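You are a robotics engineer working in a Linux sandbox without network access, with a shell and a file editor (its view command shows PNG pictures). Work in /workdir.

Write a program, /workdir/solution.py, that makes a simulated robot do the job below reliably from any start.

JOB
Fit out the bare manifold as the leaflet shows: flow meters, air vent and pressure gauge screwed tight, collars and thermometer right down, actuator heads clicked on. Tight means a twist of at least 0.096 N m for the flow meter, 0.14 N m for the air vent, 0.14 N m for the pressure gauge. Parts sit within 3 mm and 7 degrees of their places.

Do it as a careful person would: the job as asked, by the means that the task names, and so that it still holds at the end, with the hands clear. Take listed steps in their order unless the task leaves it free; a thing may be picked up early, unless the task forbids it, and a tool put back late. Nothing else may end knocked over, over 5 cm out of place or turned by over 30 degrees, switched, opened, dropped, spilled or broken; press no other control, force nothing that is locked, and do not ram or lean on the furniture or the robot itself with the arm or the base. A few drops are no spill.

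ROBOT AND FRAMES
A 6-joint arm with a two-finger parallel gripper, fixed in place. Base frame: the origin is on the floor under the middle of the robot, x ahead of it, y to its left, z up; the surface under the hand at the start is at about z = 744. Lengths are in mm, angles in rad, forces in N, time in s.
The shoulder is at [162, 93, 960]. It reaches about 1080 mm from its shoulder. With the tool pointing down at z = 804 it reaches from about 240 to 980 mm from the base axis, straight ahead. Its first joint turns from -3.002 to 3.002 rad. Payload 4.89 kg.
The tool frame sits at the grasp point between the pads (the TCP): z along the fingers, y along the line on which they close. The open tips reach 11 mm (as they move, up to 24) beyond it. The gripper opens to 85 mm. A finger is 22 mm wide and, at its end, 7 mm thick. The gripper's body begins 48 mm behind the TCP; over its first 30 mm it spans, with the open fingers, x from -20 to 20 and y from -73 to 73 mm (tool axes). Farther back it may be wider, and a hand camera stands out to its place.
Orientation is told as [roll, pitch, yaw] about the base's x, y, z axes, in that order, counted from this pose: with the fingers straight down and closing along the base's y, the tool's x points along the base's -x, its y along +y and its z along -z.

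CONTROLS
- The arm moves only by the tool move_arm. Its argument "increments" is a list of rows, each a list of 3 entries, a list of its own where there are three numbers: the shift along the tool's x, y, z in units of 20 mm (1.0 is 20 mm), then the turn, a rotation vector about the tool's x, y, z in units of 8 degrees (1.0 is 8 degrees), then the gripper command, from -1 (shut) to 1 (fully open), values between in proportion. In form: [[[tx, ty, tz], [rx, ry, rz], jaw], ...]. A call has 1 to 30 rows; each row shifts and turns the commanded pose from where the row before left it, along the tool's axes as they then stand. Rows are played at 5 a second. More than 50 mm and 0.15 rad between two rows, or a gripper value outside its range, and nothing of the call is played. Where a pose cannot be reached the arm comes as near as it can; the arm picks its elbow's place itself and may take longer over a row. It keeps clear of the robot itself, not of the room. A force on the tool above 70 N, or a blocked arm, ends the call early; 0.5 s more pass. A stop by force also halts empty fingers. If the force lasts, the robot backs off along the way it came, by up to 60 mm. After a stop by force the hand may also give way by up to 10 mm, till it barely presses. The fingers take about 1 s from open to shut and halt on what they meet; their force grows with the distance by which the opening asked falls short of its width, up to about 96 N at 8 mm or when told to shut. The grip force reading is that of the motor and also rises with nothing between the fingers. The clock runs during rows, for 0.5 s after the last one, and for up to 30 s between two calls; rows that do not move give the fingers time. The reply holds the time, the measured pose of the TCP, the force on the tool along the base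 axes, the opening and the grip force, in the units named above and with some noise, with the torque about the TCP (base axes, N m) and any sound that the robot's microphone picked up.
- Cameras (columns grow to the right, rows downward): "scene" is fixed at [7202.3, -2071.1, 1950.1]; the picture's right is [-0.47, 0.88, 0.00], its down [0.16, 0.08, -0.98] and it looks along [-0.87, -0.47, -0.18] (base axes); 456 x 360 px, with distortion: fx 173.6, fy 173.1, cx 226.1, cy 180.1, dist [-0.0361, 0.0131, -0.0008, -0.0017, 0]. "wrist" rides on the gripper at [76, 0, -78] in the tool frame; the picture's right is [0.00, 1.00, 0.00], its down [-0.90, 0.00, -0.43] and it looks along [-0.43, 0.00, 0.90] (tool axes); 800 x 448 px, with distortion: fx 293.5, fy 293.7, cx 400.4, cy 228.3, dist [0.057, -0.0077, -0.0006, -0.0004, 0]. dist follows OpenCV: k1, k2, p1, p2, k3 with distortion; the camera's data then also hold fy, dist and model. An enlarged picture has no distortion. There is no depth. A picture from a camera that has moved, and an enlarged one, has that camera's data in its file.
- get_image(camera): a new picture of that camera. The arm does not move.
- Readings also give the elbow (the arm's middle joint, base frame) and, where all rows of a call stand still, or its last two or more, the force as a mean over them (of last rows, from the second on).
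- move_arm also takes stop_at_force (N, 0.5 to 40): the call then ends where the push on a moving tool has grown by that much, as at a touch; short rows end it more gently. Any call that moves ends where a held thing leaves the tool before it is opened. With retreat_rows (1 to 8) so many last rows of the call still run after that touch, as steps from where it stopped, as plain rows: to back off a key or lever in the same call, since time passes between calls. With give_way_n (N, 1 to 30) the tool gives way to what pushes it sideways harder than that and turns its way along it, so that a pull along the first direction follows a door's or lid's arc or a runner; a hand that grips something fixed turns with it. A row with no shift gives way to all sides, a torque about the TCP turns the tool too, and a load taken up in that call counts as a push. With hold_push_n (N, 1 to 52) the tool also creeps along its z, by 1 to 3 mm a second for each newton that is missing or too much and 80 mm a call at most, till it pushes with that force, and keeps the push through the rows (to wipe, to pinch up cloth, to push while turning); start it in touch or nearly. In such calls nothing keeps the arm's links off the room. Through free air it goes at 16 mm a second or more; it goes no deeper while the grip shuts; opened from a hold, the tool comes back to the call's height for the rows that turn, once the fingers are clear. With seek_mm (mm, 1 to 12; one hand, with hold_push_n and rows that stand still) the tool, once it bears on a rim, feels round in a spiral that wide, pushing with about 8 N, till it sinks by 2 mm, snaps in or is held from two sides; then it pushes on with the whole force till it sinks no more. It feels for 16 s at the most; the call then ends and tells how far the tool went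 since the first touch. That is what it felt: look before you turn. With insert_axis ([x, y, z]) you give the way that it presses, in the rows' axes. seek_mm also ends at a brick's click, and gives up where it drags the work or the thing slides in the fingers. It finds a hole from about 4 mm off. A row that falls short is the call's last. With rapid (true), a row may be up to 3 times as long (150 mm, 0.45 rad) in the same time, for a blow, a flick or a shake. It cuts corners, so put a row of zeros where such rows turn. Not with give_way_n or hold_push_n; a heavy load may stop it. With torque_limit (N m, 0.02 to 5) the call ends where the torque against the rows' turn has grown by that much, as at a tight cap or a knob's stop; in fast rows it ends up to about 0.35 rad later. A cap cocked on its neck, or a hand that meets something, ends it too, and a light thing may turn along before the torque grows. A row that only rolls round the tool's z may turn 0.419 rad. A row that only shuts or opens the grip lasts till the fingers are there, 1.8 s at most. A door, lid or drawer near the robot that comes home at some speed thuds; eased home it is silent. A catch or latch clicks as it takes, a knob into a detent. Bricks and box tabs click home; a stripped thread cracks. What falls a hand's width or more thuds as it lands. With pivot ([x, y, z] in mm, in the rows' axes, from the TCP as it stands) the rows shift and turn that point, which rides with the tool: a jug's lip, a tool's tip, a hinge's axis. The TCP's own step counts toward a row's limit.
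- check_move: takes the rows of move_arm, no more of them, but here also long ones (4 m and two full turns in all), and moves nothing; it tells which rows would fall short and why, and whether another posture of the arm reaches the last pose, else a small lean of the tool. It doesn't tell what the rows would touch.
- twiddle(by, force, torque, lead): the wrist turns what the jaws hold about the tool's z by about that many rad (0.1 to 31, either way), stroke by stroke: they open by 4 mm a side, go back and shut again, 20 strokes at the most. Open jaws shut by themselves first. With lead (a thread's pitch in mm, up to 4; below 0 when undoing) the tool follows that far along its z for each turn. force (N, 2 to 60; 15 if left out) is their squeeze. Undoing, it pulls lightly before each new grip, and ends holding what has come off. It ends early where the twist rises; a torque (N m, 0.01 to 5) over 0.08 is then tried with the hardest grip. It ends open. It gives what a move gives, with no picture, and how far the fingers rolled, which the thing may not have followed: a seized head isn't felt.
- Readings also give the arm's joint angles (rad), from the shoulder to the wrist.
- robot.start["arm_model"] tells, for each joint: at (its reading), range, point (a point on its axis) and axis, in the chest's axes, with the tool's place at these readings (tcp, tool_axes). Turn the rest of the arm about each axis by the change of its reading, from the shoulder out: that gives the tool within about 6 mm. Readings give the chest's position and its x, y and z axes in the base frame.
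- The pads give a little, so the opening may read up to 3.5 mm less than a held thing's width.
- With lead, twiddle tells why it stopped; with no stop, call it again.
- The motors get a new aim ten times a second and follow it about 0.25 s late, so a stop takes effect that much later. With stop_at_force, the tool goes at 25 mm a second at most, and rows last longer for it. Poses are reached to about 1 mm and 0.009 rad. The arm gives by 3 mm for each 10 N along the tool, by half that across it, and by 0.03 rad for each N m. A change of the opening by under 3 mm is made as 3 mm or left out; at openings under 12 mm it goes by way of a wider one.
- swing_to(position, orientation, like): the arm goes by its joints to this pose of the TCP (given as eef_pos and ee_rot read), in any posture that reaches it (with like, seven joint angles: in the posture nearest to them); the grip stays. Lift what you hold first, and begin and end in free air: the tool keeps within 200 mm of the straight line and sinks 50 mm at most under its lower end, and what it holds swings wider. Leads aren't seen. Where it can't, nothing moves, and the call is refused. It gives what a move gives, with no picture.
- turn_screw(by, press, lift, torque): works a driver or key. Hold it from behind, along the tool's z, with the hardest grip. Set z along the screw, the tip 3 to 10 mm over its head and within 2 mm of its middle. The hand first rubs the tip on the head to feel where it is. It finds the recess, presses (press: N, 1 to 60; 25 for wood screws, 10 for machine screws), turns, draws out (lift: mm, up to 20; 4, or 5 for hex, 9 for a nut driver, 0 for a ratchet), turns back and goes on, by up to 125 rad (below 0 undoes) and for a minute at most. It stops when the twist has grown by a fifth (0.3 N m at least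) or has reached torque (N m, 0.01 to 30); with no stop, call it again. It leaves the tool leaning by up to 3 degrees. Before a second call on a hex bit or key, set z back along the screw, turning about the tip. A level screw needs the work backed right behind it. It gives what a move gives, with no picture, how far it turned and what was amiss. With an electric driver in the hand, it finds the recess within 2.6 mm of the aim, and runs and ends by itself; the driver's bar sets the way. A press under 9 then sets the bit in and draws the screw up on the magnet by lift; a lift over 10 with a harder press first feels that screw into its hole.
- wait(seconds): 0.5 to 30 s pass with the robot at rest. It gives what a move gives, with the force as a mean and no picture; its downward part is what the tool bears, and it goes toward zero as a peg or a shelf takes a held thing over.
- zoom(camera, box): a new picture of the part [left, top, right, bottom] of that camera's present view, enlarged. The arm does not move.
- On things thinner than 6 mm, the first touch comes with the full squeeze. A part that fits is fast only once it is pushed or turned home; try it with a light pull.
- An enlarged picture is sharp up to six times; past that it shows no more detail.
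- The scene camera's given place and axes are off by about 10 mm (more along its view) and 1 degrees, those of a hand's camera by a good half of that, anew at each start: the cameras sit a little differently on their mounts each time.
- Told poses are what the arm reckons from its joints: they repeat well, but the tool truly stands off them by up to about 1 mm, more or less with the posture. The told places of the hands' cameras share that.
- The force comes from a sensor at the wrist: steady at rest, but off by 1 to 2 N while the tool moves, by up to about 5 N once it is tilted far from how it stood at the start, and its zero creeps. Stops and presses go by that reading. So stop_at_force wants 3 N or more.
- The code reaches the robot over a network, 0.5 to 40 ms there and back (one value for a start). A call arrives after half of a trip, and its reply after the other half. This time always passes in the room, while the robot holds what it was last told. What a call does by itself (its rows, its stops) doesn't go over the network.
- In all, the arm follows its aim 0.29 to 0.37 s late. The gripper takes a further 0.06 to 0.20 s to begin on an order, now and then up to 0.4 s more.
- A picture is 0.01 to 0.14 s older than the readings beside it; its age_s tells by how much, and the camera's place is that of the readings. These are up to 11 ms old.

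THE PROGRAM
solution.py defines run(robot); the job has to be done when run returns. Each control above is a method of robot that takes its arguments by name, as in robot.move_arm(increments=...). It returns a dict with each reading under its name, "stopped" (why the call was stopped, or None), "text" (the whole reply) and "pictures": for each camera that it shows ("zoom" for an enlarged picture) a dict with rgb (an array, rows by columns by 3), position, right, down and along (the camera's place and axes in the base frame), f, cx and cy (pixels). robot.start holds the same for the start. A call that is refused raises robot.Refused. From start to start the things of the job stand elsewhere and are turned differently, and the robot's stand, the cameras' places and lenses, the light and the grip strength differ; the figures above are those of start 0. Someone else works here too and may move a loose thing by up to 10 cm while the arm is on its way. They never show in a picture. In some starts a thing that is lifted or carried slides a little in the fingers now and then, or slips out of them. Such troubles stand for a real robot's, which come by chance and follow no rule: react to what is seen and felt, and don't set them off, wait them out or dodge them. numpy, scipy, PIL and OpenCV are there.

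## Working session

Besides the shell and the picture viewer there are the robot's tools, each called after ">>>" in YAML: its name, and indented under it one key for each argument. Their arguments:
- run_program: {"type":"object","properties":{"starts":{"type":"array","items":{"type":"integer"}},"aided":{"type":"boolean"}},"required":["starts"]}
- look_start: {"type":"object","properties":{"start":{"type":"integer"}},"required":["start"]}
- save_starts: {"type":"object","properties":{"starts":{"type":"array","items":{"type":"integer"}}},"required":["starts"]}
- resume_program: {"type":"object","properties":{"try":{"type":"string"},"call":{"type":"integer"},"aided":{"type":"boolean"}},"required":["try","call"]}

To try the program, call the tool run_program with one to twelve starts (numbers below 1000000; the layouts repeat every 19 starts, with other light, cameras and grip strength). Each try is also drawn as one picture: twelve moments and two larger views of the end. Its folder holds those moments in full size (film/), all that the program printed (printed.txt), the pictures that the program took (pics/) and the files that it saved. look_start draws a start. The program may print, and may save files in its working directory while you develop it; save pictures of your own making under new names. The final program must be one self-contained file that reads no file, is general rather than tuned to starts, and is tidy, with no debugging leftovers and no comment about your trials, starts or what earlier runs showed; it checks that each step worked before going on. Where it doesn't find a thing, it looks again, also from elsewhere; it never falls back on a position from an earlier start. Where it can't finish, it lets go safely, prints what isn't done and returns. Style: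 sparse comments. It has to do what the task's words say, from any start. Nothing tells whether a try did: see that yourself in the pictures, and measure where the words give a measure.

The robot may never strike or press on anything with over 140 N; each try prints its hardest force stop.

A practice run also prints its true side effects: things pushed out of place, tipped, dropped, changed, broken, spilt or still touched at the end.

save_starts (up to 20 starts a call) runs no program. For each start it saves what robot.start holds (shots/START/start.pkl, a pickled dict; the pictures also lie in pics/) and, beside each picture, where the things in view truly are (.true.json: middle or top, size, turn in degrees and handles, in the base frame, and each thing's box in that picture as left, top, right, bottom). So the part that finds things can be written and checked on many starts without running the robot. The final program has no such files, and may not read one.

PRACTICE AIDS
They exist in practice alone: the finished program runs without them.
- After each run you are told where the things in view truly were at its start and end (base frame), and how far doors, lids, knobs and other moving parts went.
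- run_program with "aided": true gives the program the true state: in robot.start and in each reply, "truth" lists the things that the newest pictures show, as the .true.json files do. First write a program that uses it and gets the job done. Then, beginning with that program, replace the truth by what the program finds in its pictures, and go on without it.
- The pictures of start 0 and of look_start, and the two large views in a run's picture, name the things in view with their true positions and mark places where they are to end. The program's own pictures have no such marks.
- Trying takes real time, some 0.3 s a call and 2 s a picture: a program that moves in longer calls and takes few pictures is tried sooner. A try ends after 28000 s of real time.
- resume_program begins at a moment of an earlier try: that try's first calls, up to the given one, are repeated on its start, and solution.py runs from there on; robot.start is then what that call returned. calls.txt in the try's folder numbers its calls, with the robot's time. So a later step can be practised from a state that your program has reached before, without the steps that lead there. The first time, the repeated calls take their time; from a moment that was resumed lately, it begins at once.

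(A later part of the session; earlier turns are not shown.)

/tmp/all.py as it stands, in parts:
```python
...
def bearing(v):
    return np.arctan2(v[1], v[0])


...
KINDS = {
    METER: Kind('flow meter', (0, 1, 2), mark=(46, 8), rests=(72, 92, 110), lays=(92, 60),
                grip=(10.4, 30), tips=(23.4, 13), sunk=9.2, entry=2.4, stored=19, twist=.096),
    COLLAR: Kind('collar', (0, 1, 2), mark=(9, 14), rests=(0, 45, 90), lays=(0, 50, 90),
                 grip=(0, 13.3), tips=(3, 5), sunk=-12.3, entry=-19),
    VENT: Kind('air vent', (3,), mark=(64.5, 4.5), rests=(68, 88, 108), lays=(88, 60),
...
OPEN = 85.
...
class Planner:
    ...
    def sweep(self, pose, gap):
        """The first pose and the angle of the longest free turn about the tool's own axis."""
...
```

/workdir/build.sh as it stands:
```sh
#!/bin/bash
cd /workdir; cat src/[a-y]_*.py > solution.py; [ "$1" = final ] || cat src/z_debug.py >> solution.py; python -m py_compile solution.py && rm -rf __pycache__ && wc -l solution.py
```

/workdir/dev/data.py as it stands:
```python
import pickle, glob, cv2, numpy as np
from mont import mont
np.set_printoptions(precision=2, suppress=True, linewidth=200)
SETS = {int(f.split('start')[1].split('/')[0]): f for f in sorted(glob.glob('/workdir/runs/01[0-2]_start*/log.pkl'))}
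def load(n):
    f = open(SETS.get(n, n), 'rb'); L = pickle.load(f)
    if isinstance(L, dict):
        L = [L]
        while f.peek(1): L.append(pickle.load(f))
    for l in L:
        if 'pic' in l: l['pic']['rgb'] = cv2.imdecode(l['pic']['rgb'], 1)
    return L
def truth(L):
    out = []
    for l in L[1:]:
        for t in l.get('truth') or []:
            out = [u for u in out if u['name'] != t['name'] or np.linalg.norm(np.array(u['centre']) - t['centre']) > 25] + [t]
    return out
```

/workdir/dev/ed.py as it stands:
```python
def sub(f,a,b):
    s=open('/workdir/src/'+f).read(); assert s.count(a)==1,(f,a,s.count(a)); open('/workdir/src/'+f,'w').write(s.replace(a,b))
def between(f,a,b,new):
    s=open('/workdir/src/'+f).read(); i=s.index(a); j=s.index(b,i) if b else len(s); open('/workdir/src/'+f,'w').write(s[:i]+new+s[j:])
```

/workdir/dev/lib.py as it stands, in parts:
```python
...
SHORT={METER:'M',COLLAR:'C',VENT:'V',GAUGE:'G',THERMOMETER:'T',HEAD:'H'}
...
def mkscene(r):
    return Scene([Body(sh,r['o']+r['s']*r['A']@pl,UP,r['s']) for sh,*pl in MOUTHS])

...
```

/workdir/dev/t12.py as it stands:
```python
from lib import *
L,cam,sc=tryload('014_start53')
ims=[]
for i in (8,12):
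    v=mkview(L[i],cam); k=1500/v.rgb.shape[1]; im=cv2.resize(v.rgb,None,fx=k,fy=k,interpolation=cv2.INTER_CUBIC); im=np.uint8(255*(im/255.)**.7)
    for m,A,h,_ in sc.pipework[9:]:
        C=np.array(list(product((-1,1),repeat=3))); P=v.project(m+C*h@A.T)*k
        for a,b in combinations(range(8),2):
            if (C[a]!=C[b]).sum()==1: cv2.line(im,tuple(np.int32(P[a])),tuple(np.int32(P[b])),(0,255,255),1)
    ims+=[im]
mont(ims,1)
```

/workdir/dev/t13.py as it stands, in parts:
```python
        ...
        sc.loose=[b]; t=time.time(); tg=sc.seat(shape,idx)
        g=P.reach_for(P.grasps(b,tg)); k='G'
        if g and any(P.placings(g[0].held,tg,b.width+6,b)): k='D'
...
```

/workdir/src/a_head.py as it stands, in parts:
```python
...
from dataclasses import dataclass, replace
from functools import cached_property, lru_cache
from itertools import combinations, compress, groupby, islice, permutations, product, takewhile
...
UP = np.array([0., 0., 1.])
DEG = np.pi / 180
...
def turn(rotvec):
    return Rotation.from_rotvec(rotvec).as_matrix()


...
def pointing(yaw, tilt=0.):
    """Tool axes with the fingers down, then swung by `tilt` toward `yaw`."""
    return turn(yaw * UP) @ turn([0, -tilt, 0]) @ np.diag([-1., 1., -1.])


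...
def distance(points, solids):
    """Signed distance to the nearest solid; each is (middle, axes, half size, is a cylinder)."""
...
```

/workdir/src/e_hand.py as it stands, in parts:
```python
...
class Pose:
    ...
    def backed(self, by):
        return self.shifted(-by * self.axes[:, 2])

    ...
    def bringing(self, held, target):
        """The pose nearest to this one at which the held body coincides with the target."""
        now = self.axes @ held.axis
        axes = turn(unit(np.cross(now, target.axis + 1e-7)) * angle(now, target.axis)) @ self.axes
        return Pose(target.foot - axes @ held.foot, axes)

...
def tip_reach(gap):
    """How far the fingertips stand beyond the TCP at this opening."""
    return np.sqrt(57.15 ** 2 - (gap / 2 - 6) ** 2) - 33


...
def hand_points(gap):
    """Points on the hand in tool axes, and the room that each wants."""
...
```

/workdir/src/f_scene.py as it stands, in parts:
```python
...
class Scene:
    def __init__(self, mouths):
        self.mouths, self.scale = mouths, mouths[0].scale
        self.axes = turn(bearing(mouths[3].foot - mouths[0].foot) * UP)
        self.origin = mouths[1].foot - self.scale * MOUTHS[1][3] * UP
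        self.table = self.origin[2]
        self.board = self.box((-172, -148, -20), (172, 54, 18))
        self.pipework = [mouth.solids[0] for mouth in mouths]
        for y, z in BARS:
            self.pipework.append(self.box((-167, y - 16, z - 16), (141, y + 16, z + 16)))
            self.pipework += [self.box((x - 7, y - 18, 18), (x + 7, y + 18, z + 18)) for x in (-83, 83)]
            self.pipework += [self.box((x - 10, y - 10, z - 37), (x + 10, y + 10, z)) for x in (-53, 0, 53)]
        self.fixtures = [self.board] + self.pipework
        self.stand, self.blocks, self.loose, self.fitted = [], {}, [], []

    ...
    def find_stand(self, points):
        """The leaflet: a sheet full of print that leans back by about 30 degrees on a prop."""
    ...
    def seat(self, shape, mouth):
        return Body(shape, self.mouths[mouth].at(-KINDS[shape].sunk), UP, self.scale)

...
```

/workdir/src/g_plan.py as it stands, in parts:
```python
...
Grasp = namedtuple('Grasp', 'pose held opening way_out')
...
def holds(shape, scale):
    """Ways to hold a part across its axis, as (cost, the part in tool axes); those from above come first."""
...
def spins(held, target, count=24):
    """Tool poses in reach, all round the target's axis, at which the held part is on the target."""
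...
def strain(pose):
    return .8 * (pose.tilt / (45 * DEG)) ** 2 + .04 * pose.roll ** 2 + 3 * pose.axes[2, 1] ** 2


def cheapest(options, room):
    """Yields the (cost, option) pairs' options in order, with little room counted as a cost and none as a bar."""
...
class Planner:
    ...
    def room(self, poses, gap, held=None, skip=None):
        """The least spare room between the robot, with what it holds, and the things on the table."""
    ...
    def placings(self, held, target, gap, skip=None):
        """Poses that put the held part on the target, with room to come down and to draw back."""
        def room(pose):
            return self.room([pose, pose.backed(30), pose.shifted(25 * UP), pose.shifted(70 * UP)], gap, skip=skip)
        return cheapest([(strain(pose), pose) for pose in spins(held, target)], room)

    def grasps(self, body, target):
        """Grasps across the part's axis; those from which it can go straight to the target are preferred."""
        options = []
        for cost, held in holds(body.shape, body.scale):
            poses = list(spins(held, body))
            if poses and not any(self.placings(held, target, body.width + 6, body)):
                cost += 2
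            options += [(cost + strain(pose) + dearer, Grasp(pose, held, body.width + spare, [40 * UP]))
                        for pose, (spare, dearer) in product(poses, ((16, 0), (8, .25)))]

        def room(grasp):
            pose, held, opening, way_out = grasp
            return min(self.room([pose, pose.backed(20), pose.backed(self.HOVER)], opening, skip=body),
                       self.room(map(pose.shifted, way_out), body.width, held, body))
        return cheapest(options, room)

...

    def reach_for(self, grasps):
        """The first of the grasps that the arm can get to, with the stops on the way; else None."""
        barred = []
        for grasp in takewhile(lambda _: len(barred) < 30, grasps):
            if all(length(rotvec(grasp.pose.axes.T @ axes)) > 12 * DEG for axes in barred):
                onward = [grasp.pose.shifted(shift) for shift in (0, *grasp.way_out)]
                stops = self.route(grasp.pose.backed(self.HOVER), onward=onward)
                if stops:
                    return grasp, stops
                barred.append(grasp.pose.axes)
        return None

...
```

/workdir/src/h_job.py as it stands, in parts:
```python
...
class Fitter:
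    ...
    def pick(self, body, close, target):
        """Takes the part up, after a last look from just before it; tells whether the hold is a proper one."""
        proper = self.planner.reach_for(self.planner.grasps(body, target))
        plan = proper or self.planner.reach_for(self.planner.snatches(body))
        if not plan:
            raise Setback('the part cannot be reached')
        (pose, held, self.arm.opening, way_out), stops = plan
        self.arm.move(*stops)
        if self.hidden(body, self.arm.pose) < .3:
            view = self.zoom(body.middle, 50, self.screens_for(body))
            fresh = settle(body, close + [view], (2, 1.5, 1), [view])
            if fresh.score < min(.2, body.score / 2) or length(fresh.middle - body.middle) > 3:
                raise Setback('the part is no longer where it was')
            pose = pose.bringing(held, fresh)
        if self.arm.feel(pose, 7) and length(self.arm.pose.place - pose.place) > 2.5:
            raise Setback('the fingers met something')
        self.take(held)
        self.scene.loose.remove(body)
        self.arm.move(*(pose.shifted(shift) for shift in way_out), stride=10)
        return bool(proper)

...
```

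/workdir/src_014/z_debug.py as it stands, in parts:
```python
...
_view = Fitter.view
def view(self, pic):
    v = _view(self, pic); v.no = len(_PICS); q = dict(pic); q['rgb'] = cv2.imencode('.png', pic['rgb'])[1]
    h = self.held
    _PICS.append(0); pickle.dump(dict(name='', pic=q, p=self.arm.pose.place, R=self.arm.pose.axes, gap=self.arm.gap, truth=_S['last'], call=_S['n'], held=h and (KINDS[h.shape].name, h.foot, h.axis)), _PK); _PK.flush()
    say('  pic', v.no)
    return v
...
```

```bash
cd /workdir/dev && sed -i 's|^if os.path.exists("/tmp/a.png").*||' lib.py && python - <<'E'
from ed import *
g='g_plan.py'
between(g,"    def grasps(self","    def reach_for(",'''    def room_to_take(self, body, grasp):
        pose, held, opening, way_out = grasp
        spare = self.room([pose, pose.backed(20), pose.backed(self.HOVER)], opening, skip=body)
        if spare <= 0 or distance(hand_points(round(opening))[0], held.solids).min() < 1:
            return 0
        return min(spare, self.room([pose], body.width, skip=body),
                   self.room(map(pose.shifted, way_out[-2:]), body.width, held, body))

    def grasps(self, body, target):
        """Grasps across the part's axis; those from which it can go straight to the target cost less."""
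        for cost, held in holds(body.shape, body.scale):
            poses = list(spins(held, body))
            if poses and not any(self.placings(held, target, body.width + 6, body)):
                cost += 2
            for pose, (spare, dearer) in product(poses, ((16, 0), (8, .25))):
                yield cost + strain(pose) + dearer, Grasp(pose, held, body.width + spare, [40 * UP])

    @staticmethod
    def snatches(body):
        """Any way at all of getting the pads round a part that lies in a tight spot."""
        for yaw, tilt, roll, depth in product(range(0, 360, 20), (5, 15, 25, 36, 48, 60), range(0, 360, 15), (2, 8)):
            axes = pointing(yaw * DEG, tilt * DEG) @ turn(roll * DEG * UP)
            pose = Pose(body.waist, axes).backed(tip_reach(body.width) - depth)
            if abs(axes[2, 1]) < .3 and pose.in_reach:
                held, way_out = pose.holds(body), [2 * UP - by * axes[:, 2] for by in (0, 30, Planner.HOVER)]
                cost = strain(pose) + 2 * abs(np.sin(2 * np.arcsin(held.axis[1]))) - depth / 10
                for spare in (8, 22, 40):
                    yield cost + spare / 50, Grasp(pose, held, min(body.width + spare, OPEN), way_out)

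''')
sub(g,'''    def reach_for(self, grasps):
        """The first of the grasps that the arm can get to, with the stops on the way; else None."""
        barred = []
        for grasp in takewhile(lambda _: len(barred) < 30, grasps):
''','''    def reach_for(self, body, grasps):
        """The best of the grasps that the arm can get to, with the stops on the way; else None."""
        barred = []
        for grasp in takewhile(lambda _: len(barred) < 30, cheapest(grasps, partial(self.room_to_take, body))):
''')
sub('a_head.py',"cached_property, lru_cache","cached_property, lru_cache, partial")
sub('h_job.py',"reach_for(self.planner.grasps","reach_for(body, self.planner.grasps")
sub('h_job.py',"reach_for(self.planner.snatches","reach_for(body, self.planner.snatches")
E
sed -i 's/reach_for(P/reach_for(b,P/g' t13.py; python t12.py; (python t13.py 53 b 9 > /tmp/1.txt 2>&1 &  python t13.py 48 t 9 > /tmp/2.txt 2>&1; wait); cat /tmp/1.txt /tmp/2.txt | sed 's/([-0-9,]* /(/g'
```

```text
M S(l92 t48 s65)7s S(l92 t25 s99)6s NONE(l92)8s NONE(l92)6s S(l92 t15 s103)4s S(l92 t60 s36)6s S(l92 t15 s107)3s S(l92 t15 s104)4s S(l92 t25 s117)4s
C S(l0 t5 s5)9s S(l90 t15 s80)6s S(l0 t15 s15)6s NONE(l0)11s NONE(l90)9s NONE(l0)11s S(l0 t15 s15)7s NONE(l0)10s NONE(l0)9s
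V S(l88 t48 s136)3s S(l88 t48 s62)8s S(l88 t15 s99)8s D(l88 t48 s40)1s S(l88 t15 s88)5s S(l88 t5 s88)4s S(l88 t15 s79)3s S(l88 t36 s83)6s NONE(l88)9s
G S(l90 t15 s104)4s S(l52 t36 s20)7s S(l180 t25 s155)3s D(l90 t50 s40)1s S(l180 t15 s165)2s D(l52 t34 s40)2s S(l180 t25 s155)3s NONE(l52)8s S(l90 t36 s85)5s
T S(l180 t5 s175)4s NONE(l180)7s NONE(l180)8s NONE(l92)8s S(l92 t25 s110)6s NONE(l180)9s S(l59 t15 s72)6s S(l92 t60 s130)9s NONE(l180)8s
H S(l90 t60 s108)10s NONE(l90)14s NONE(l90)14s S(l90 t60 s92)10s S(l90 t48 s134)6s NONE(l90)8s S(l90 t5 s87)4s S(l90 t36 s92)5s NONE(l90)8s
M D(l92 t52 s40)2s D(l92 t42 s50)2s D(l92 t32 s60)1s D(l92 t42 s50)2s D(l92 t42 s50)2s D(l92 t32 s60)1s D(l92 t52 s40)2s D(l92 t52 s40)2s D(l92 t47 s45)2s
C D(l0 t0 s0)3s D(l0 t0 s0)3s D(l0 t0 s0)3s D(l90 t50 s40)2s D(l90 t30 s60)2s D(l0 t0 s0)3s D(l0 t0 s0)3s D(l0 t0 s0)3s D(l0 t0 s0)3s
V G(l88 t13 s75)0s D(l88 t43 s45)1s D(l88 t48 s40)1s D(l88 t28 s60)1s D(l88 t48 s40)1s D(l88 t43 s45)1s D(l88 t48 s40)1s D(l88 t48 s40)1s D(l88 t48 s40)1s
G G(l180 t50 s130)0s D(l90 t45 s45)1s D(l90 t45 s45)1s D(l52 t12 s40)1s G(l180 t50 s130)0s G(l180 t50 s130)0s G(l180 t50 s130)0s D(l90 t45 s45)1s G(l180 t50 s130)0s
T D(l59 t30 s30)1s G(l180 t50 s130)1s D(l92 t42 s50)1s G(l180 t50 s130)1s D(l92 t47 s45)1s D(l59 t20 s40)1s D(l59 t30 s30)1s D(l59 t30 s30)1s G(l180 t50 s130)1s
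H D(l90 t45 s45)2s D(l90 t50 s40)2s D(l90 t30 s60)1s D(l90 t45 s45)2s D(l90 t45 s45)2s D(l90 t50 s40)2s D(l90 t50 s40)2s D(l90 t45 s45)2s D(l90 t45 s45)2s
```

View /tmp/a.png

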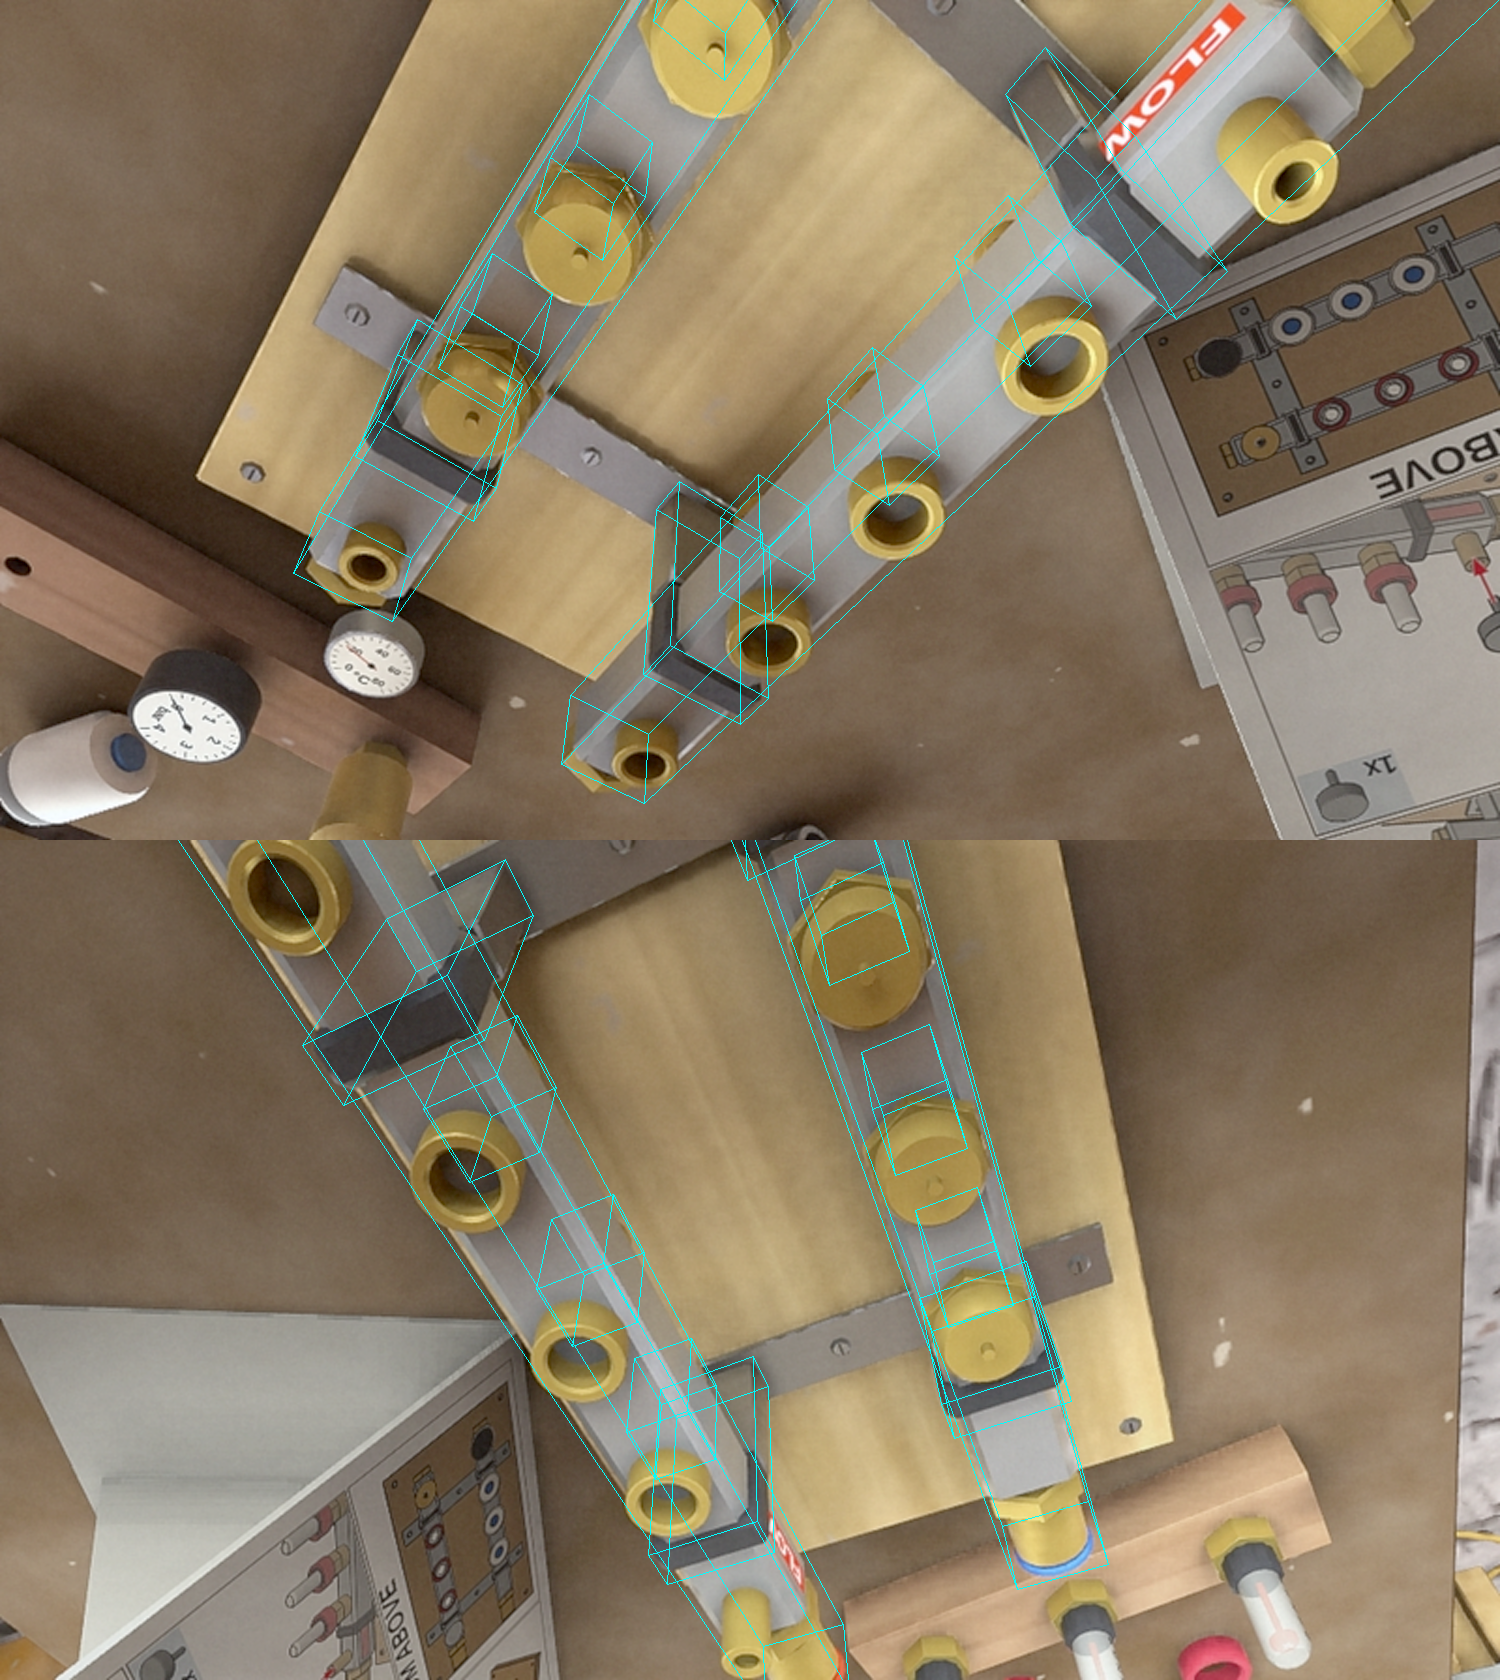

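```bash
cd /workdir/dev && python - <<'E'
from ed import *
sub('f_scene.py',"(-167, y - 16, z - 16), (141, y + 16, z + 16)","(-167, y - 15, z - 15), (141, y + 15, z + 15)")
E
cat > t16.py <<'E'
from lib import *
steps=[(s,i) for s,k in KINDS.items() for i in k.mouths]
C=pickle.load(open('cal.pkl','rb'))
print(len(hand_points(30)[0]))
for n,r in list(C.items())[:19]:
    out=[]
    for k,(shape,idx) in enumerate(steps):
        sc=mkscene(r); sc.fitted=[sc.seat(*s) for s in steps[:k]]; P=Planner(None,sc); tg=sc.seat(shape,idx)
        if 'pts' in r: sc.find_stand(r['pts'])
        held=holds(shape,sc.scale)[0][1]
        if KINDS[shape].twist:
            try: out.append('%s%.0f'%(SHORT[shape],P.sweep(Pose(tg.foot,pointing(bearing(tg.foot))).bringing(held,tg),tg.width+8)[1]/DEG))
            except Setback: out.append('X')
        else: out.append('%s:%d'%(SHORT[shape],len(list(P.placings(held,tg,tg.width+6)))))
    print(n,round(sc.scale,2),len(sc.stand),*out)
print(r.keys())
E
python t16.py; cd ..; ./build.sh
```

```text
587
4 1.08 2 M320 M120 M110 C:18 C:18 C:16 V320 G320 T:18 H:23 H:16 H:16
14 1.08 2 M320 M120 M120 C:18 C:16 C:18 V320 G320 T:18 H:23 H:16 H:14
19 1.0 2 M320 M120 M110 C:23 C:23 C:23 V320 G320 T:18 H:23 H:14 H:16
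20 1.01 2 M320 M110 M110 C:23 C:23 C:23 V320 G320 T:18 H:23 H:16 H:14
21 1.02 2 M320 M120 M110 C:16 C:18 C:18 V320 G320 T:18 H:23 H:14 H:16
22 1.08 2 M320 M110 M120 C:18 C:18 C:16 V320 G320 T:18 H:23 H:16 H:16
23 1.08 2 M320 M120 M110 C:18 C:18 C:16 V320 G320 T:18 H:23 H:16 H:16
24 1.02 2 M320 M110 M110 C:18 C:18 C:16 V320 G320 T:18 H:23 H:16 H:14
25 1.08 2 M320 M120 M120 C:18 C:18 C:16 V320 G320 T:18 H:23 H:16 H:16
26 1.01 2 M320 M110 M110 C:16 C:18 C:18 V320 G320 T:18 H:23 H:14 H:16
27 1.0 2 M320 M110 M120 C:23 C:23 C:23 V320 G320 T:18 H:22 H:15 H:16
28 0.97 2 M320 M120 M110 C:23 C:23 C:23 V320 G320 T:18 H:23 H:16 H:14
29 0.97 2 M320 M120 M110 C:23 C:23 C:23 V320 G320 T:18 H:23 H:14 H:16
30 1.08 2 M320 M110 M120 C:16 C:18 C:18 V320 G320 T:18 H:23 H:16 H:16
31 1.01 2 M320 M120 M110 C:23 C:23 C:23 V320 G320 T:18 H:22 H:16 H:14
32 0.98 2 M320 M110 M120 C:23 C:23 C:23 V320 G320 T:18 H:23 H:14 H:14
33 1.08 2 M320 M120 M120 C:18 C:16 C:18 V320 G320 T:18 H:23 H:16 H:14
34 1.08 2 M320 M110 M120 C:18 C:16 C:16 V320 G320 T:18 H:23 H:16 H:14
36 1.08 2 M320 M120 M110 C:16 C:18 C:18 V320 G320 T:18 H:23 H:14 H:16
dict_keys(['cam', 'o', 'A', 's', 'd', 'pts'])
1676 solution.py
```

>>> run_program:
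  starts: [48,50,52,53,55,39,41,43,44,45,46]
  aided: true

```text
start 48: the program ran to its end; ended at 3 s after 4 calls; force stops 0; side effects: none; picture: runs/016_start48/film.png
truly, at the start (base frame, mm): locking collar middle [757.0, -59.0, 755.0], turned -106.0 degrees; locking collar middle [781.0, -118.0, 755.0], turned -128.0 degrees; locking collar middle [857.0, -180.0, 755.0], turned -130.0 degrees; dial thermometer middle [295.0, -479.0, 766.0], turned -19.0 degrees; flow meter middle [652.0, -172.0, 801.0], turned -112.0 degrees; actuator head middle [263.0, -652.0, 768.0], turned 154.0 degrees; flow meter middle [710.0, -196.0, 801.0], turned -112.0 degrees; actuator head middle [395.0, -731.0, 768.0], turned 178.0 degrees; flow meter middle [769.0, -220.0, 801.0], turned -112.0 degrees; actuator head middle [597.0, -742.0, 768.0], turned 15.0 degrees; air vent middle [509.0, -633.0, 800.0], turned -117.0 degrees; pressure gauge middle [447.0, -602.0, 786.0], turned -117.0 degrees; gauge block middle [447.0, -602.0, 762.0], turned -27.0 degrees
truly, at the end (base frame, mm): locking collar middle [757.0, -59.0, 755.0], turned -106.0 degrees; locking collar middle [781.0, -118.0, 755.0], turned -128.0 degrees; locking collar middle [857.0, -180.0, 755.0], turned -130.0 degrees; dial thermometer middle [295.0, -479.0, 766.0], turned -19.0 degrees; flow meter middle [652.0, -172.0, 801.0], turned -112.0 degrees; actuator head middle [263.0, -652.0, 768.0], turned 154.0 degrees; flow meter middle [710.0, -196.0, 801.0], turned -112.0 degrees; actuator head middle [395.0, -731.0, 768.0], turned 178.0 degrees; flow meter middle [769.0, -220.0, 801.0], turned -112.0 degrees; actuator head middle [597.0, -742.0, 768.0], turned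 15.0 degrees; air vent middle [509.0, -633.0, 800.0], turned -117.0 degrees; pressure gauge middle [447.0, -602.0, 786.0], turned -117.0 degrees; gauge block middle [447.0, -602.0, 762.0], turned -27.0 degrees
4 survey view() takes 2 positional arguments but 3 were giv
ew = self.look()
  File "solution.py", line 1148, in look
    return self.view(self.robot.get_image(camera='wrist')['pictures']['wrist'], screens)
           ~~~~~~~~~^^^^^^^^^^^^^^^^^^^^^^^^^^^^^^^^^^^^^^^^^^^^^^^^^^^^^^^^^^^^^^^^^^^^
TypeError: view() takes 2 positional arguments but 3 were given

fitted None cpu 0 MB 100

start 50: the program ran to its end; ended at 4 s after 4 calls; force stops 0; side effects: none; picture: runs/016_start50/film.png
truly, at the start (base frame, mm): locking collar middle [599.0, -61.0, 757.0], turned -121.0 degrees; locking collar middle [664.0, -238.0, 757.0], turned -144.0 degrees; locking collar middle [688.0, -163.0, 757.0], turned -159.0 degrees; dial thermometer middle [163.0, -398.0, 774.0], turned 42.0 degrees; flow meter middle [534.0, -80.0, 805.0], turned -148.0 degrees; actuator head middle [41.0, -527.0, 770.0], turned -76.0 degrees; flow meter middle [568.0, -137.0, 805.0], turned -148.0 degrees; actuator head middle [129.0, -570.0, 770.0], turned 84.0 degrees; flow meter middle [603.0, -193.0, 805.0], turned -148.0 degrees; actuator head middle [182.0, -638.0, 770.0], turned -111.0 degrees; air vent middle [261.0, -517.0, 804.0], turned -131.0 degrees; pressure gauge middle [206.0, -470.0, 789.0], turned -131.0 degrees; gauge block middle [206.0, -470.0, 764.0], turned -41.0 degrees
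truly, at the end (base frame, mm): locking collar middle [599.0, -61.0, 757.0], turned -121.0 degrees; locking collar middle [664.0, -238.0, 757.0], turned -144.0 degrees; locking collar middle [688.0, -163.0, 757.0], turned -159.0 degrees; dial thermometer middle [163.0, -398.0, 774.0], turned 42.0 degrees; flow meter middle [534.0, -80.0, 805.0], turned -148.0 degrees; actuator head middle [41.0, -527.0, 770.0], turned -76.0 degrees; flow meter middle [568.0, -137.0, 805.0], turned -148.0 degrees; actuator head middle [129.0, -570.0, 770.0], turned 84.0 degrees; flow meter middle [603.0, -193.0, 805.0], turned -148.0 degrees; actuator head middle [182.0, -638.0, 770.0], turned -111.0 degrees; air vent middle [261.0, -517.0, 804.0], turned -131.0 degrees; pressure gauge middle [206.0, -470.0, 789.0], turned -131.0 degrees; gauge block middle [206.0, -470.0, 764.0], turned -41.0 degrees
4 survey view() takes 2 positional arguments but 3 were giv
ew = self.look()
  File "solution.py", line 1148, in look
    return self.view(self.robot.get_image(camera='wrist')['pictures']['wrist'], screens)
           ~~~~~~~~~^^^^^^^^^^^^^^^^^^^^^^^^^^^^^^^^^^^^^^^^^^^^^^^^^^^^^^^^^^^^^^^^^^^^
TypeError: view() takes 2 positional arguments but 3 were given

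fitted None cpu 0 MB 100

start 52: the program ran to its end; ended at 3 s after 4 calls; force stops 0; side effects: none; picture: runs/016_start52/film.png
truly, at the start (base frame, mm): locking collar middle [728.0, -71.0, 754.0], turned -129.0 degrees; locking collar middle [734.0, -144.0, 754.0], turned -109.0 degrees; locking collar middle [828.0, -172.0, 754.0], turned -115.0 degrees; dial thermometer middle [327.0, -514.0, 759.0], turned 142.0 degrees; flow meter middle [621.0, -164.0, 805.0], turned -125.0 degrees; actuator head middle [217.0, -505.0, 768.0], turned 62.0 degrees; flow meter middle [679.0, -205.0, 805.0], turned -125.0 degrees; actuator head middle [226.0, -612.0, 768.0], turned -54.0 degrees; flow meter middle [737.0, -245.0, 805.0], turned -125.0 degrees; actuator head middle [314.0, -724.0, 768.0], turned 174.0 degrees; air vent middle [423.0, -649.0, 804.0], turned -124.0 degrees; pressure gauge middle [359.0, -606.0, 789.0], turned -124.0 degrees; flow meter block middle [679.0, -205.0, 762.0], turned -35.0 degrees
truly, at the end (base frame, mm): locking collar middle [728.0, -71.0, 754.0], turned -129.0 degrees; locking collar middle [734.0, -144.0, 754.0], turned -109.0 degrees; locking collar middle [828.0, -172.0, 754.0], turned -115.0 degrees; dial thermometer middle [327.0, -514.0, 759.0], turned 142.0 degrees; flow meter middle [621.0, -164.0, 805.0], turned -125.0 degrees; actuator head middle [217.0, -505.0, 768.0], turned 62.0 degrees; flow meter middle [679.0, -205.0, 805.0], turned -125.0 degrees; actuator head middle [226.0, -612.0, 768.0], turned -54.0 degrees; flow meter middle [737.0, -245.0, 805.0], turned -125.0 degrees; actuator head middle [314.0, -724.0, 768.0], turned 174.0 degrees; air vent middle [423.0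, -649.0, 804.0], turned -124.0 degrees; pressure gauge middle [359.0, -606.0, 789.0], turned -124.0 degrees; flow meter block middle [679.0, -205.0, 762.0], turned -35.0 degrees
4 survey view() takes 2 positional arguments but 3 were giv
ew = self.look()
  File "solution.py", line 1148, in look
    return self.view(self.robot.get_image(camera='wrist')['pictures']['wrist'], screens)
           ~~~~~~~~~^^^^^^^^^^^^^^^^^^^^^^^^^^^^^^^^^^^^^^^^^^^^^^^^^^^^^^^^^^^^^^^^^^^^
TypeError: view() takes 2 positional arguments but 3 were given

fitted None cpu 0 MB 100

start 53: the program ran to its end; ended at 3 s after 4 calls; force stops 0; side effects: none; picture: runs/016_start53/film.png
truly, at the start (base frame, mm): locking collar middle [773.0, 14.0, 739.0], turned -139.0 degrees; locking collar middle [847.0, -54.0, 739.0], turned -157.0 degrees; locking collar middle [907.0, -104.0, 739.0], turned -129.0 degrees; dial thermometer middle [485.0, -488.0, 752.0], turned -41.0 degrees; flow meter middle [688.0, -67.0, 791.0], turned -119.0 degrees; actuator head middle [330.0, -564.0, 753.0], turned -74.0 degrees; flow meter middle [749.0, -102.0, 791.0], turned -119.0 degrees; actuator head middle [464.0, -690.0, 753.0], turned 10.0 degrees; flow meter middle [811.0, -137.0, 791.0], turned -119.0 degrees; actuator head middle [647.0, -661.0, 753.0], turned 121.0 degrees; air vent middle [471.0, -551.0, 790.0], turned -135.0 degrees; pressure gauge middle [417.0, -496.0, 774.0], turned -135.0 degrees; gauge block middle [417.0, -496.0, 747.0], turned -45.0 degrees
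truly, at the end (base frame, mm): locking collar middle [773.0, 14.0, 739.0], turned -139.0 degrees; locking collar middle [847.0, -54.0, 739.0], turned -157.0 degrees; locking collar middle [907.0, -104.0, 739.0], turned -129.0 degrees; dial thermometer middle [485.0, -488.0, 752.0], turned -41.0 degrees; flow meter middle [688.0, -67.0, 791.0], turned -119.0 degrees; actuator head middle [330.0, -564.0, 753.0], turned -74.0 degrees; flow meter middle [749.0, -102.0, 791.0], turned -119.0 degrees; actuator head middle [464.0, -690.0, 753.0], turned 10.0 degrees; flow meter middle [811.0, -137.0, 791.0], turned -119.0 degrees; actuator head middle [647.0, -661.0, 753.0], turned 121.0 degrees; air vent middle [471.0, -551.0, 790.0], turned -135.0 degrees; pressure gauge middle [417.0, -496.0, 774.0], turned -135.0 degrees; gauge block middle [417.0, -496.0, 747.0], turned -45.0 degrees
4 survey view() takes 2 positional arguments but 3 were giv
ew = self.look()
  File "solution.py", line 1148, in look
    return self.view(self.robot.get_image(camera='wrist')['pictures']['wrist'], screens)
           ~~~~~~~~~^^^^^^^^^^^^^^^^^^^^^^^^^^^^^^^^^^^^^^^^^^^^^^^^^^^^^^^^^^^^^^^^^^^^
TypeError: view() takes 2 positional arguments but 3 were given

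fitted None cpu 0 MB 100

start 55: the program ran to its end; ended at 3 s after 4 calls; force stops 0; side effects: none; picture: runs/016_start55/film.png
truly, at the start (base frame, mm): locking collar middle [738.0, -173.0, 749.0], turned -105.0 degrees; locking collar middle [763.0, -262.0, 749.0], turned -168.0 degrees; locking collar middle [832.0, -286.0, 749.0], turned -144.0 degrees; dial thermometer middle [277.0, -554.0, 759.0], turned -97.0 degrees; flow meter middle [626.0, -235.0, 801.0], turned -133.0 degrees; actuator head middle [136.0, -645.0, 764.0], turned 175.0 degrees; flow meter middle [678.0, -283.0, 801.0], turned -133.0 degrees; actuator head middle [182.0, -760.0, 764.0], turned 111.0 degrees; flow meter middle [729.0, -332.0, 801.0], turned -133.0 degrees; actuator head middle [288.0, -916.0, 764.0], turned -84.0 degrees; air vent middle [354.0, -703.0, 800.0], turned -139.0 degrees; pressure gauge middle [304.0, -644.0, 784.0], turned -139.0 degrees; gauge block middle [304.0, -644.0, 758.0], turned -49.0 degrees; flow meter block middle [678.0, -283.0, 758.0], turned -43.0 degrees
truly, at the end (base frame, mm): locking collar middle [738.0, -173.0, 749.0], turned -105.0 degrees; locking collar middle [763.0, -262.0, 749.0], turned -168.0 degrees; locking collar middle [832.0, -286.0, 749.0], turned -144.0 degrees; dial thermometer middle [277.0, -554.0, 759.0], turned -97.0 degrees; flow meter middle [626.0, -235.0, 801.0], turned -133.0 degrees; actuator head middle [136.0, -645.0, 764.0], turned 175.0 degrees; flow meter middle [678.0, -283.0, 801.0], turned -133.0 degrees; actuator head middle [182.0, -760.0, 764.0], turned 111.0 degrees; flow meter middle [729.0, -332.0, 801.0], turned -133.0 degrees; actuator head middle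 [288.0, -916.0, 764.0], turned -84.0 degrees; air vent middle [354.0, -703.0, 800.0], turned -139.0 degrees; pressure gauge middle [304.0, -644.0, 784.0], turned -139.0 degrees; gauge block middle [304.0, -644.0, 758.0], turned -49.0 degrees
4 survey view() takes 2 positional arguments but 3 were giv
ew = self.look()
  File "solution.py", line 1148, in look
    return self.view(self.robot.get_image(camera='wrist')['pictures']['wrist'], screens)
           ~~~~~~~~~^^^^^^^^^^^^^^^^^^^^^^^^^^^^^^^^^^^^^^^^^^^^^^^^^^^^^^^^^^^^^^^^^^^^
TypeError: view() takes 2 positional arguments but 3 were given

fitted None cpu 0 MB 101

start 39: the program ran to its end; ended at 2 s after 4 calls; force stops 0; side effects: none; picture: runs/016_start39/film.png
truly, at the start (base frame, mm): locking collar middle [614.0, 51.0, 754.0], turned 65.0 degrees; locking collar middle [713.0, -26.0, 754.0], turned -118.0 degrees; locking collar middle [789.0, -118.0, 754.0], turned -140.0 degrees; flow meter middle [612.0, -58.0, 803.0], turned -133.0 degrees; flow meter middle [661.0, -103.0, 803.0], turned -133.0 degrees; flow meter middle [709.0, -148.0, 803.0], turned -133.0 degrees; flow meter block middle [661.0, -103.0, 762.0], turned -43.0 degrees
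truly, at the end (base frame, mm): locking collar middle [614.0, 51.0, 754.0], turned 65.0 degrees; locking collar middle [713.0, -26.0, 754.0], turned -118.0 degrees; locking collar middle [789.0, -118.0, 754.0], turned -140.0 degrees; flow meter middle [612.0, -58.0, 803.0], turned -133.0 degrees; flow meter middle [661.0, -103.0, 803.0], turned -133.0 degrees; flow meter middle [709.0, -148.0, 803.0], turned -133.0 degrees; flow meter block middle [661.0, -103.0, 762.0], turned -43.0 degrees
4 survey view() takes 2 positional arguments but 3 were giv
ew = self.look()
  File "solution.py", line 1148, in look
    return self.view(self.robot.get_image(camera='wrist')['pictures']['wrist'], screens)
           ~~~~~~~~~^^^^^^^^^^^^^^^^^^^^^^^^^^^^^^^^^^^^^^^^^^^^^^^^^^^^^^^^^^^^^^^^^^^^
TypeError: view() takes 2 positional arguments but 3 were given

fitted None cpu 0 MB 101

start 41: the program ran to its end; ended at 3 s after 4 calls; force stops 0; side effects: none; picture: runs/016_start41/film.png
truly, at the start (base frame, mm): locking collar middle [705.0, 34.0, 742.0], turned -172.0 degrees; locking collar middle [729.0, -69.0, 742.0], turned -120.0 degrees; locking collar middle [822.0, -98.0, 742.0], turned -131.0 degrees; dial thermometer middle [267.0, -317.0, 755.0], turned 38.0 degrees; flow meter middle [627.0, -82.0, 794.0], turned -137.0 degrees; actuator head middle [206.0, -410.0, 756.0], turned -97.0 degrees; flow meter middle [676.0, -134.0, 794.0], turned -137.0 degrees; actuator head middle [255.0, -495.0, 756.0], turned 119.0 degrees; flow meter middle [724.0, -185.0, 794.0], turned -137.0 degrees; actuator head middle [347.0, -626.0, 756.0], turned -9.0 degrees; air vent middle [441.0, -561.0, 793.0], turned -132.0 degrees; pressure gauge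 middle [384.0, -509.0, 777.0], turned -132.0 degrees; gauge block middle [384.0, -509.0, 751.0], turned -42.0 degrees
truly, at the end (base frame, mm): locking collar middle [705.0, 34.0, 742.0], turned -172.0 degrees; locking collar middle [729.0, -69.0, 742.0], turned -120.0 degrees; locking collar middle [822.0, -98.0, 742.0], turned -131.0 degrees; dial thermometer middle [267.0, -317.0, 755.0], turned 38.0 degrees; flow meter middle [627.0, -82.0, 794.0], turned -137.0 degrees; actuator head middle [206.0, -410.0, 756.0], turned -97.0 degrees; flow meter middle [676.0, -134.0, 794.0], turned -137.0 degrees; actuator head middle [255.0, -495.0, 756.0], turned 119.0 degrees; flow meter middle [724.0, -185.0, 794.0], turned -137.0 degrees; actuator head middle [347.0, -626.0, 756.0], turned -9.0 degrees; air vent middle [441.0, -561.0, 793.0], turned -132.0 degrees; pressure gauge middle [384.0, -509.0, 777.0], turned -132.0 degrees; gauge block middle [384.0, -509.0, 751.0], turned -42.0 degrees
4 survey view() takes 2 positional arguments but 3 were giv
ew = self.look()
  File "solution.py", line 1148, in look
    return self.view(self.robot.get_image(camera='wrist')['pictures']['wrist'], screens)
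           ~~~~~~~~~^^^^^^^^^^^^^^^^^^^^^^^^^^^^^^^^^^^^^^^^^^^^^^^^^^^^^^^^^^^^^^^^^^^^
TypeError: view() takes 2 positional arguments but 3 were given

fitted None cpu 0 MB 100

start 43: the program ran to its end; ended at 3 s after 4 calls; force stops 0; side effects: none; picture: runs/016_start43/film.png
truly, at the start (base frame, mm): locking collar middle [797.0, -70.0, 748.0], turned -119.0 degrees; locking collar middle [847.0, -271.0, 748.0], turned -151.0 degrees; locking collar middle [882.0, -184.0, 748.0], turned -180.0 degrees; dial thermometer middle [455.0, -373.0, 760.0], turned 10.0 degrees; flow meter middle [645.0, -160.0, 797.0], turned -108.0 degrees; actuator head middle [280.0, -539.0, 762.0], turned -75.0 degrees; flow meter middle [709.0, -181.0, 797.0], turned -108.0 degrees; actuator head middle [381.0, -708.0, 762.0], turned 129.0 degrees; flow meter middle [773.0, -202.0, 797.0], turned -108.0 degrees; actuator head middle [488.0, -701.0, 762.0], turned -157.0 degrees; air vent middle [566.0, -675.0, 796.0], turned -137.0 degrees; pressure gauge middle [516.0, -622.0, 781.0], turned -137.0 degrees; flow meter block middle [709.0, -181.0, 756.0], turned -18.0 degrees
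truly, at the end (base frame, mm): locking collar middle [797.0, -70.0, 748.0], turned -119.0 degrees; locking collar middle [847.0, -271.0, 748.0], turned -151.0 degrees; locking collar middle [882.0, -184.0, 748.0], turned -180.0 degrees; dial thermometer middle [455.0, -373.0, 760.0], turned 10.0 degrees; flow meter middle [645.0, -160.0, 797.0], turned -108.0 degrees; actuator head middle [280.0, -539.0, 762.0], turned -75.0 degrees; flow meter middle [709.0, -181.0, 797.0], turned -108.0 degrees; actuator head middle [381.0, -708.0, 762.0], turned 129.0 degrees; flow meter middle [773.0, -202.0, 797.0], turned -108.0 degrees; actuator head middle [488.0, -701.0, 762.0], turned -157.0 degrees; air vent middle [566.0, -675.0, 796.0], turned -137.0 degrees; pressure gauge middle [516.0, -622.0, 781.0], turned -137.0 degrees; flow meter block middle [709.0, -181.0, 756.0], turned -18.0 degrees
4 survey view() takes 2 positional arguments but 3 were giv
ew = self.look()
  File "solution.py", line 1148, in look
    return self.view(self.robot.get_image(camera='wrist')['pictures']['wrist'], screens)
           ~~~~~~~~~^^^^^^^^^^^^^^^^^^^^^^^^^^^^^^^^^^^^^^^^^^^^^^^^^^^^^^^^^^^^^^^^^^^^
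TypeError: view() takes 2 positional arguments but 3 were given

fitted None cpu 0 MB 100

start 44: the program ran to its end; ended at 4 s after 4 calls; force stops 0; side effects: none; picture: runs/016_start44/film.png
truly, at the start (base frame, mm): locking collar middle [695.0, 99.0, 755.0], turned -92.0 degrees; locking collar middle [770.0, 8.0, 755.0], turned -98.0 degrees; locking collar middle [830.0, -10.0, 755.0], turned 121.0 degrees; dial thermometer middle [203.0, -389.0, 768.0], turned -110.0 degrees; flow meter middle [627.0, -6.0, 807.0], turned -132.0 degrees; actuator head middle [228.0, -478.0, 769.0], turned -173.0 degrees; flow meter middle [680.0, -53.0, 807.0], turned -132.0 degrees; actuator head middle [301.0, -523.0, 777.0], turned -138.0 degrees; flow meter middle [733.0, -100.0, 807.0], turned -132.0 degrees; actuator head middle [383.0, -551.0, 769.0], turned -38.0 degrees; air vent middle [430.0, -475.0, 806.0], turned -129.0 degrees; pressure gauge middle [370.0, -426.0, 790.0], turned -129.0 degrees; gauge block middle [370.0, -426.0, 764.0], turned -39.0 degrees
truly, at the end (base frame, mm): locking collar middle [695.0, 99.0, 755.0], turned -92.0 degrees; locking collar middle [770.0, 8.0, 755.0], turned -98.0 degrees; locking collar middle [830.0, -10.0, 755.0], turned 121.0 degrees; dial thermometer middle [203.0, -389.0, 768.0], turned -110.0 degrees; flow meter middle [627.0, -6.0, 807.0], turned -132.0 degrees; actuator head middle [228.0, -478.0, 769.0], turned -173.0 degrees; flow meter middle [680.0, -53.0, 807.0], turned -132.0 degrees; actuator head middle [301.0, -523.0, 777.0], turned -138.0 degrees; flow meter middle [733.0, -100.0, 807.0], turned -132.0 degrees; actuator head middle [383.0, -551.0, 769.0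], turned -38.0 degrees; air vent middle [430.0, -475.0, 806.0], turned -129.0 degrees; pressure gauge middle [370.0, -426.0, 790.0], turned -129.0 degrees; gauge block middle [370.0, -426.0, 764.0], turned -39.0 degrees
4 survey view() takes 2 positional arguments but 3 were giv
ew = self.look()
  File "solution.py", line 1148, in look
    return self.view(self.robot.get_image(camera='wrist')['pictures']['wrist'], screens)
           ~~~~~~~~~^^^^^^^^^^^^^^^^^^^^^^^^^^^^^^^^^^^^^^^^^^^^^^^^^^^^^^^^^^^^^^^^^^^^
TypeError: view() takes 2 positional arguments but 3 were given

fitted None cpu 0 MB 101

start 45: the program ran to its end; ended at 3 s after 4 calls; force stops 0; side effects: none; picture: runs/016_start45/film.png
truly, at the start (base frame, mm): locking collar middle [701.0, -92.0, 742.0], turned -108.0 degrees; locking collar middle [625.0, -99.0, 742.0], turned -144.0 degrees; locking collar middle [758.0, -205.0, 742.0], turned -129.0 degrees; dial thermometer middle [277.0, -436.0, 754.0], turned 78.0 degrees; flow meter middle [591.0, -162.0, 791.0], turned -145.0 degrees; actuator head middle [177.0, -582.0, 755.0], turned 131.0 degrees; flow meter middle [629.0, -216.0, 791.0], turned -145.0 degrees; actuator head middle [238.0, -667.0, 755.0], turned -140.0 degrees; flow meter middle [667.0, -271.0, 791.0], turned -145.0 degrees; actuator head middle [504.0, -727.0, 755.0], turned 2.0 degrees; air vent middle [362.0, -654.0, 790.0], turned -142.0 degrees; pressure gauge middle [318.0, -597.0, 775.0], turned -142.0 degrees; flow meter block middle [629.0, -216.0, 750.0], turned -55.0 degrees
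truly, at the end (base frame, mm): locking collar middle [701.0, -92.0, 742.0], turned -108.0 degrees; locking collar middle [625.0, -99.0, 742.0], turned -144.0 degrees; locking collar middle [758.0, -205.0, 742.0], turned -129.0 degrees; dial thermometer middle [277.0, -436.0, 754.0], turned 78.0 degrees; flow meter middle [591.0, -162.0, 791.0], turned -145.0 degrees; actuator head middle [177.0, -582.0, 755.0], turned 131.0 degrees; flow meter middle [629.0, -216.0, 791.0], turned -145.0 degrees; actuator head middle [238.0, -667.0, 755.0], turned -140.0 degrees; flow meter middle [667.0, -271.0, 791.0], turned -145.0 degrees; actuator head middle [504.0, -727.0, 755.0], turned 2.0 degrees; air vent middle [362.0, -654.0, 790.0], turned -142.0 degrees; pressure gauge middle [318.0, -597.0, 775.0], turned -142.0 degrees; flow meter block middle [629.0, -216.0, 750.0], turned -55.0 degrees
4 survey view() takes 2 positional arguments but 3 were giv
ew = self.look()
  File "solution.py", line 1148, in look
    return self.view(self.robot.get_image(camera='wrist')['pictures']['wrist'], screens)
           ~~~~~~~~~^^^^^^^^^^^^^^^^^^^^^^^^^^^^^^^^^^^^^^^^^^^^^^^^^^^^^^^^^^^^^^^^^^^^
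TypeError: view() takes 2 positional arguments but 3 were given

fitted None cpu 0 MB 101

start 46: the program ran to its end; ended at 3 s after 4 calls; force stops 0; side effects: none; picture: runs/016_start46/film.png
truly, at the start (base frame, mm): locking collar middle [694.0, -171.0, 745.0], turned -118.0 degrees; dial thermometer middle [211.0, -457.0, 757.0], turned 104.0 degrees; flow meter middle [534.0, -152.0, 793.0], turned -118.0 degrees; actuator head middle [169.0, -580.0, 758.0], turned 47.0 degrees; flow meter middle [592.0, -182.0, 793.0], turned -118.0 degrees; actuator head middle [212.0, -651.0, 758.0], turned -151.0 degrees; flow meter middle [650.0, -213.0, 793.0], turned -118.0 degrees; actuator head middle [270.0, -716.0, 758.0], turned 15.0 degrees; air vent middle [420.0, -667.0, 792.0], turned -137.0 degrees; pressure gauge middle [371.0, -614.0, 777.0], turned -137.0 degrees; gauge block middle [371.0, -614.0, 753.0], turned -47.0 degrees
truly, at the end (base frame, mm): locking collar middle [650.0, -44.0, 745.0], turned -126.0 degrees; locking collar middle [704.0, -99.0, 745.0], turned -110.0 degrees; locking collar middle [694.0, -171.0, 745.0], turned -118.0 degrees; dial thermometer middle [211.0, -457.0, 757.0], turned 104.0 degrees; flow meter middle [534.0, -152.0, 793.0], turned -118.0 degrees; actuator head middle [169.0, -580.0, 758.0], turned 47.0 degrees; flow meter middle [592.0, -182.0, 793.0], turned -118.0 degrees; actuator head middle [212.0, -651.0, 758.0], turned -151.0 degrees; flow meter middle [650.0, -213.0, 793.0], turned -118.0 degrees; actuator head middle [270.0, -716.0, 758.0], turned 15.0 degrees; air vent middle [420.0, -667.0, 792.0], turned -137.0 degrees; pressure gauge middle [371.0, -614.0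, 777.0], turned -137.0 degrees
4 survey view() takes 2 positional arguments but 3 were giv
ew = self.look()
  File "solution.py", line 1148, in look
    return self.view(self.robot.get_image(camera='wrist')['pictures']['wrist'], screens)
           ~~~~~~~~~^^^^^^^^^^^^^^^^^^^^^^^^^^^^^^^^^^^^^^^^^^^^^^^^^^^^^^^^^^^^^^^^^^^^
TypeError: view() takes 2 positional arguments but 3 were given

fitted None cpu 0 MB 101
```

```bash
cd /workdir && sed -i 's/^def view(self, pic):/def view(self, pic, scr):/; s/v = _view(self, pic);/v = _view(self, pic, scr);/' src/z_debug.py && ./build.sh && (python -m pyflakes solution.py 2>&1 | head)
```

```text
1676 solution.py
python3.13: No module named pyflakes
```

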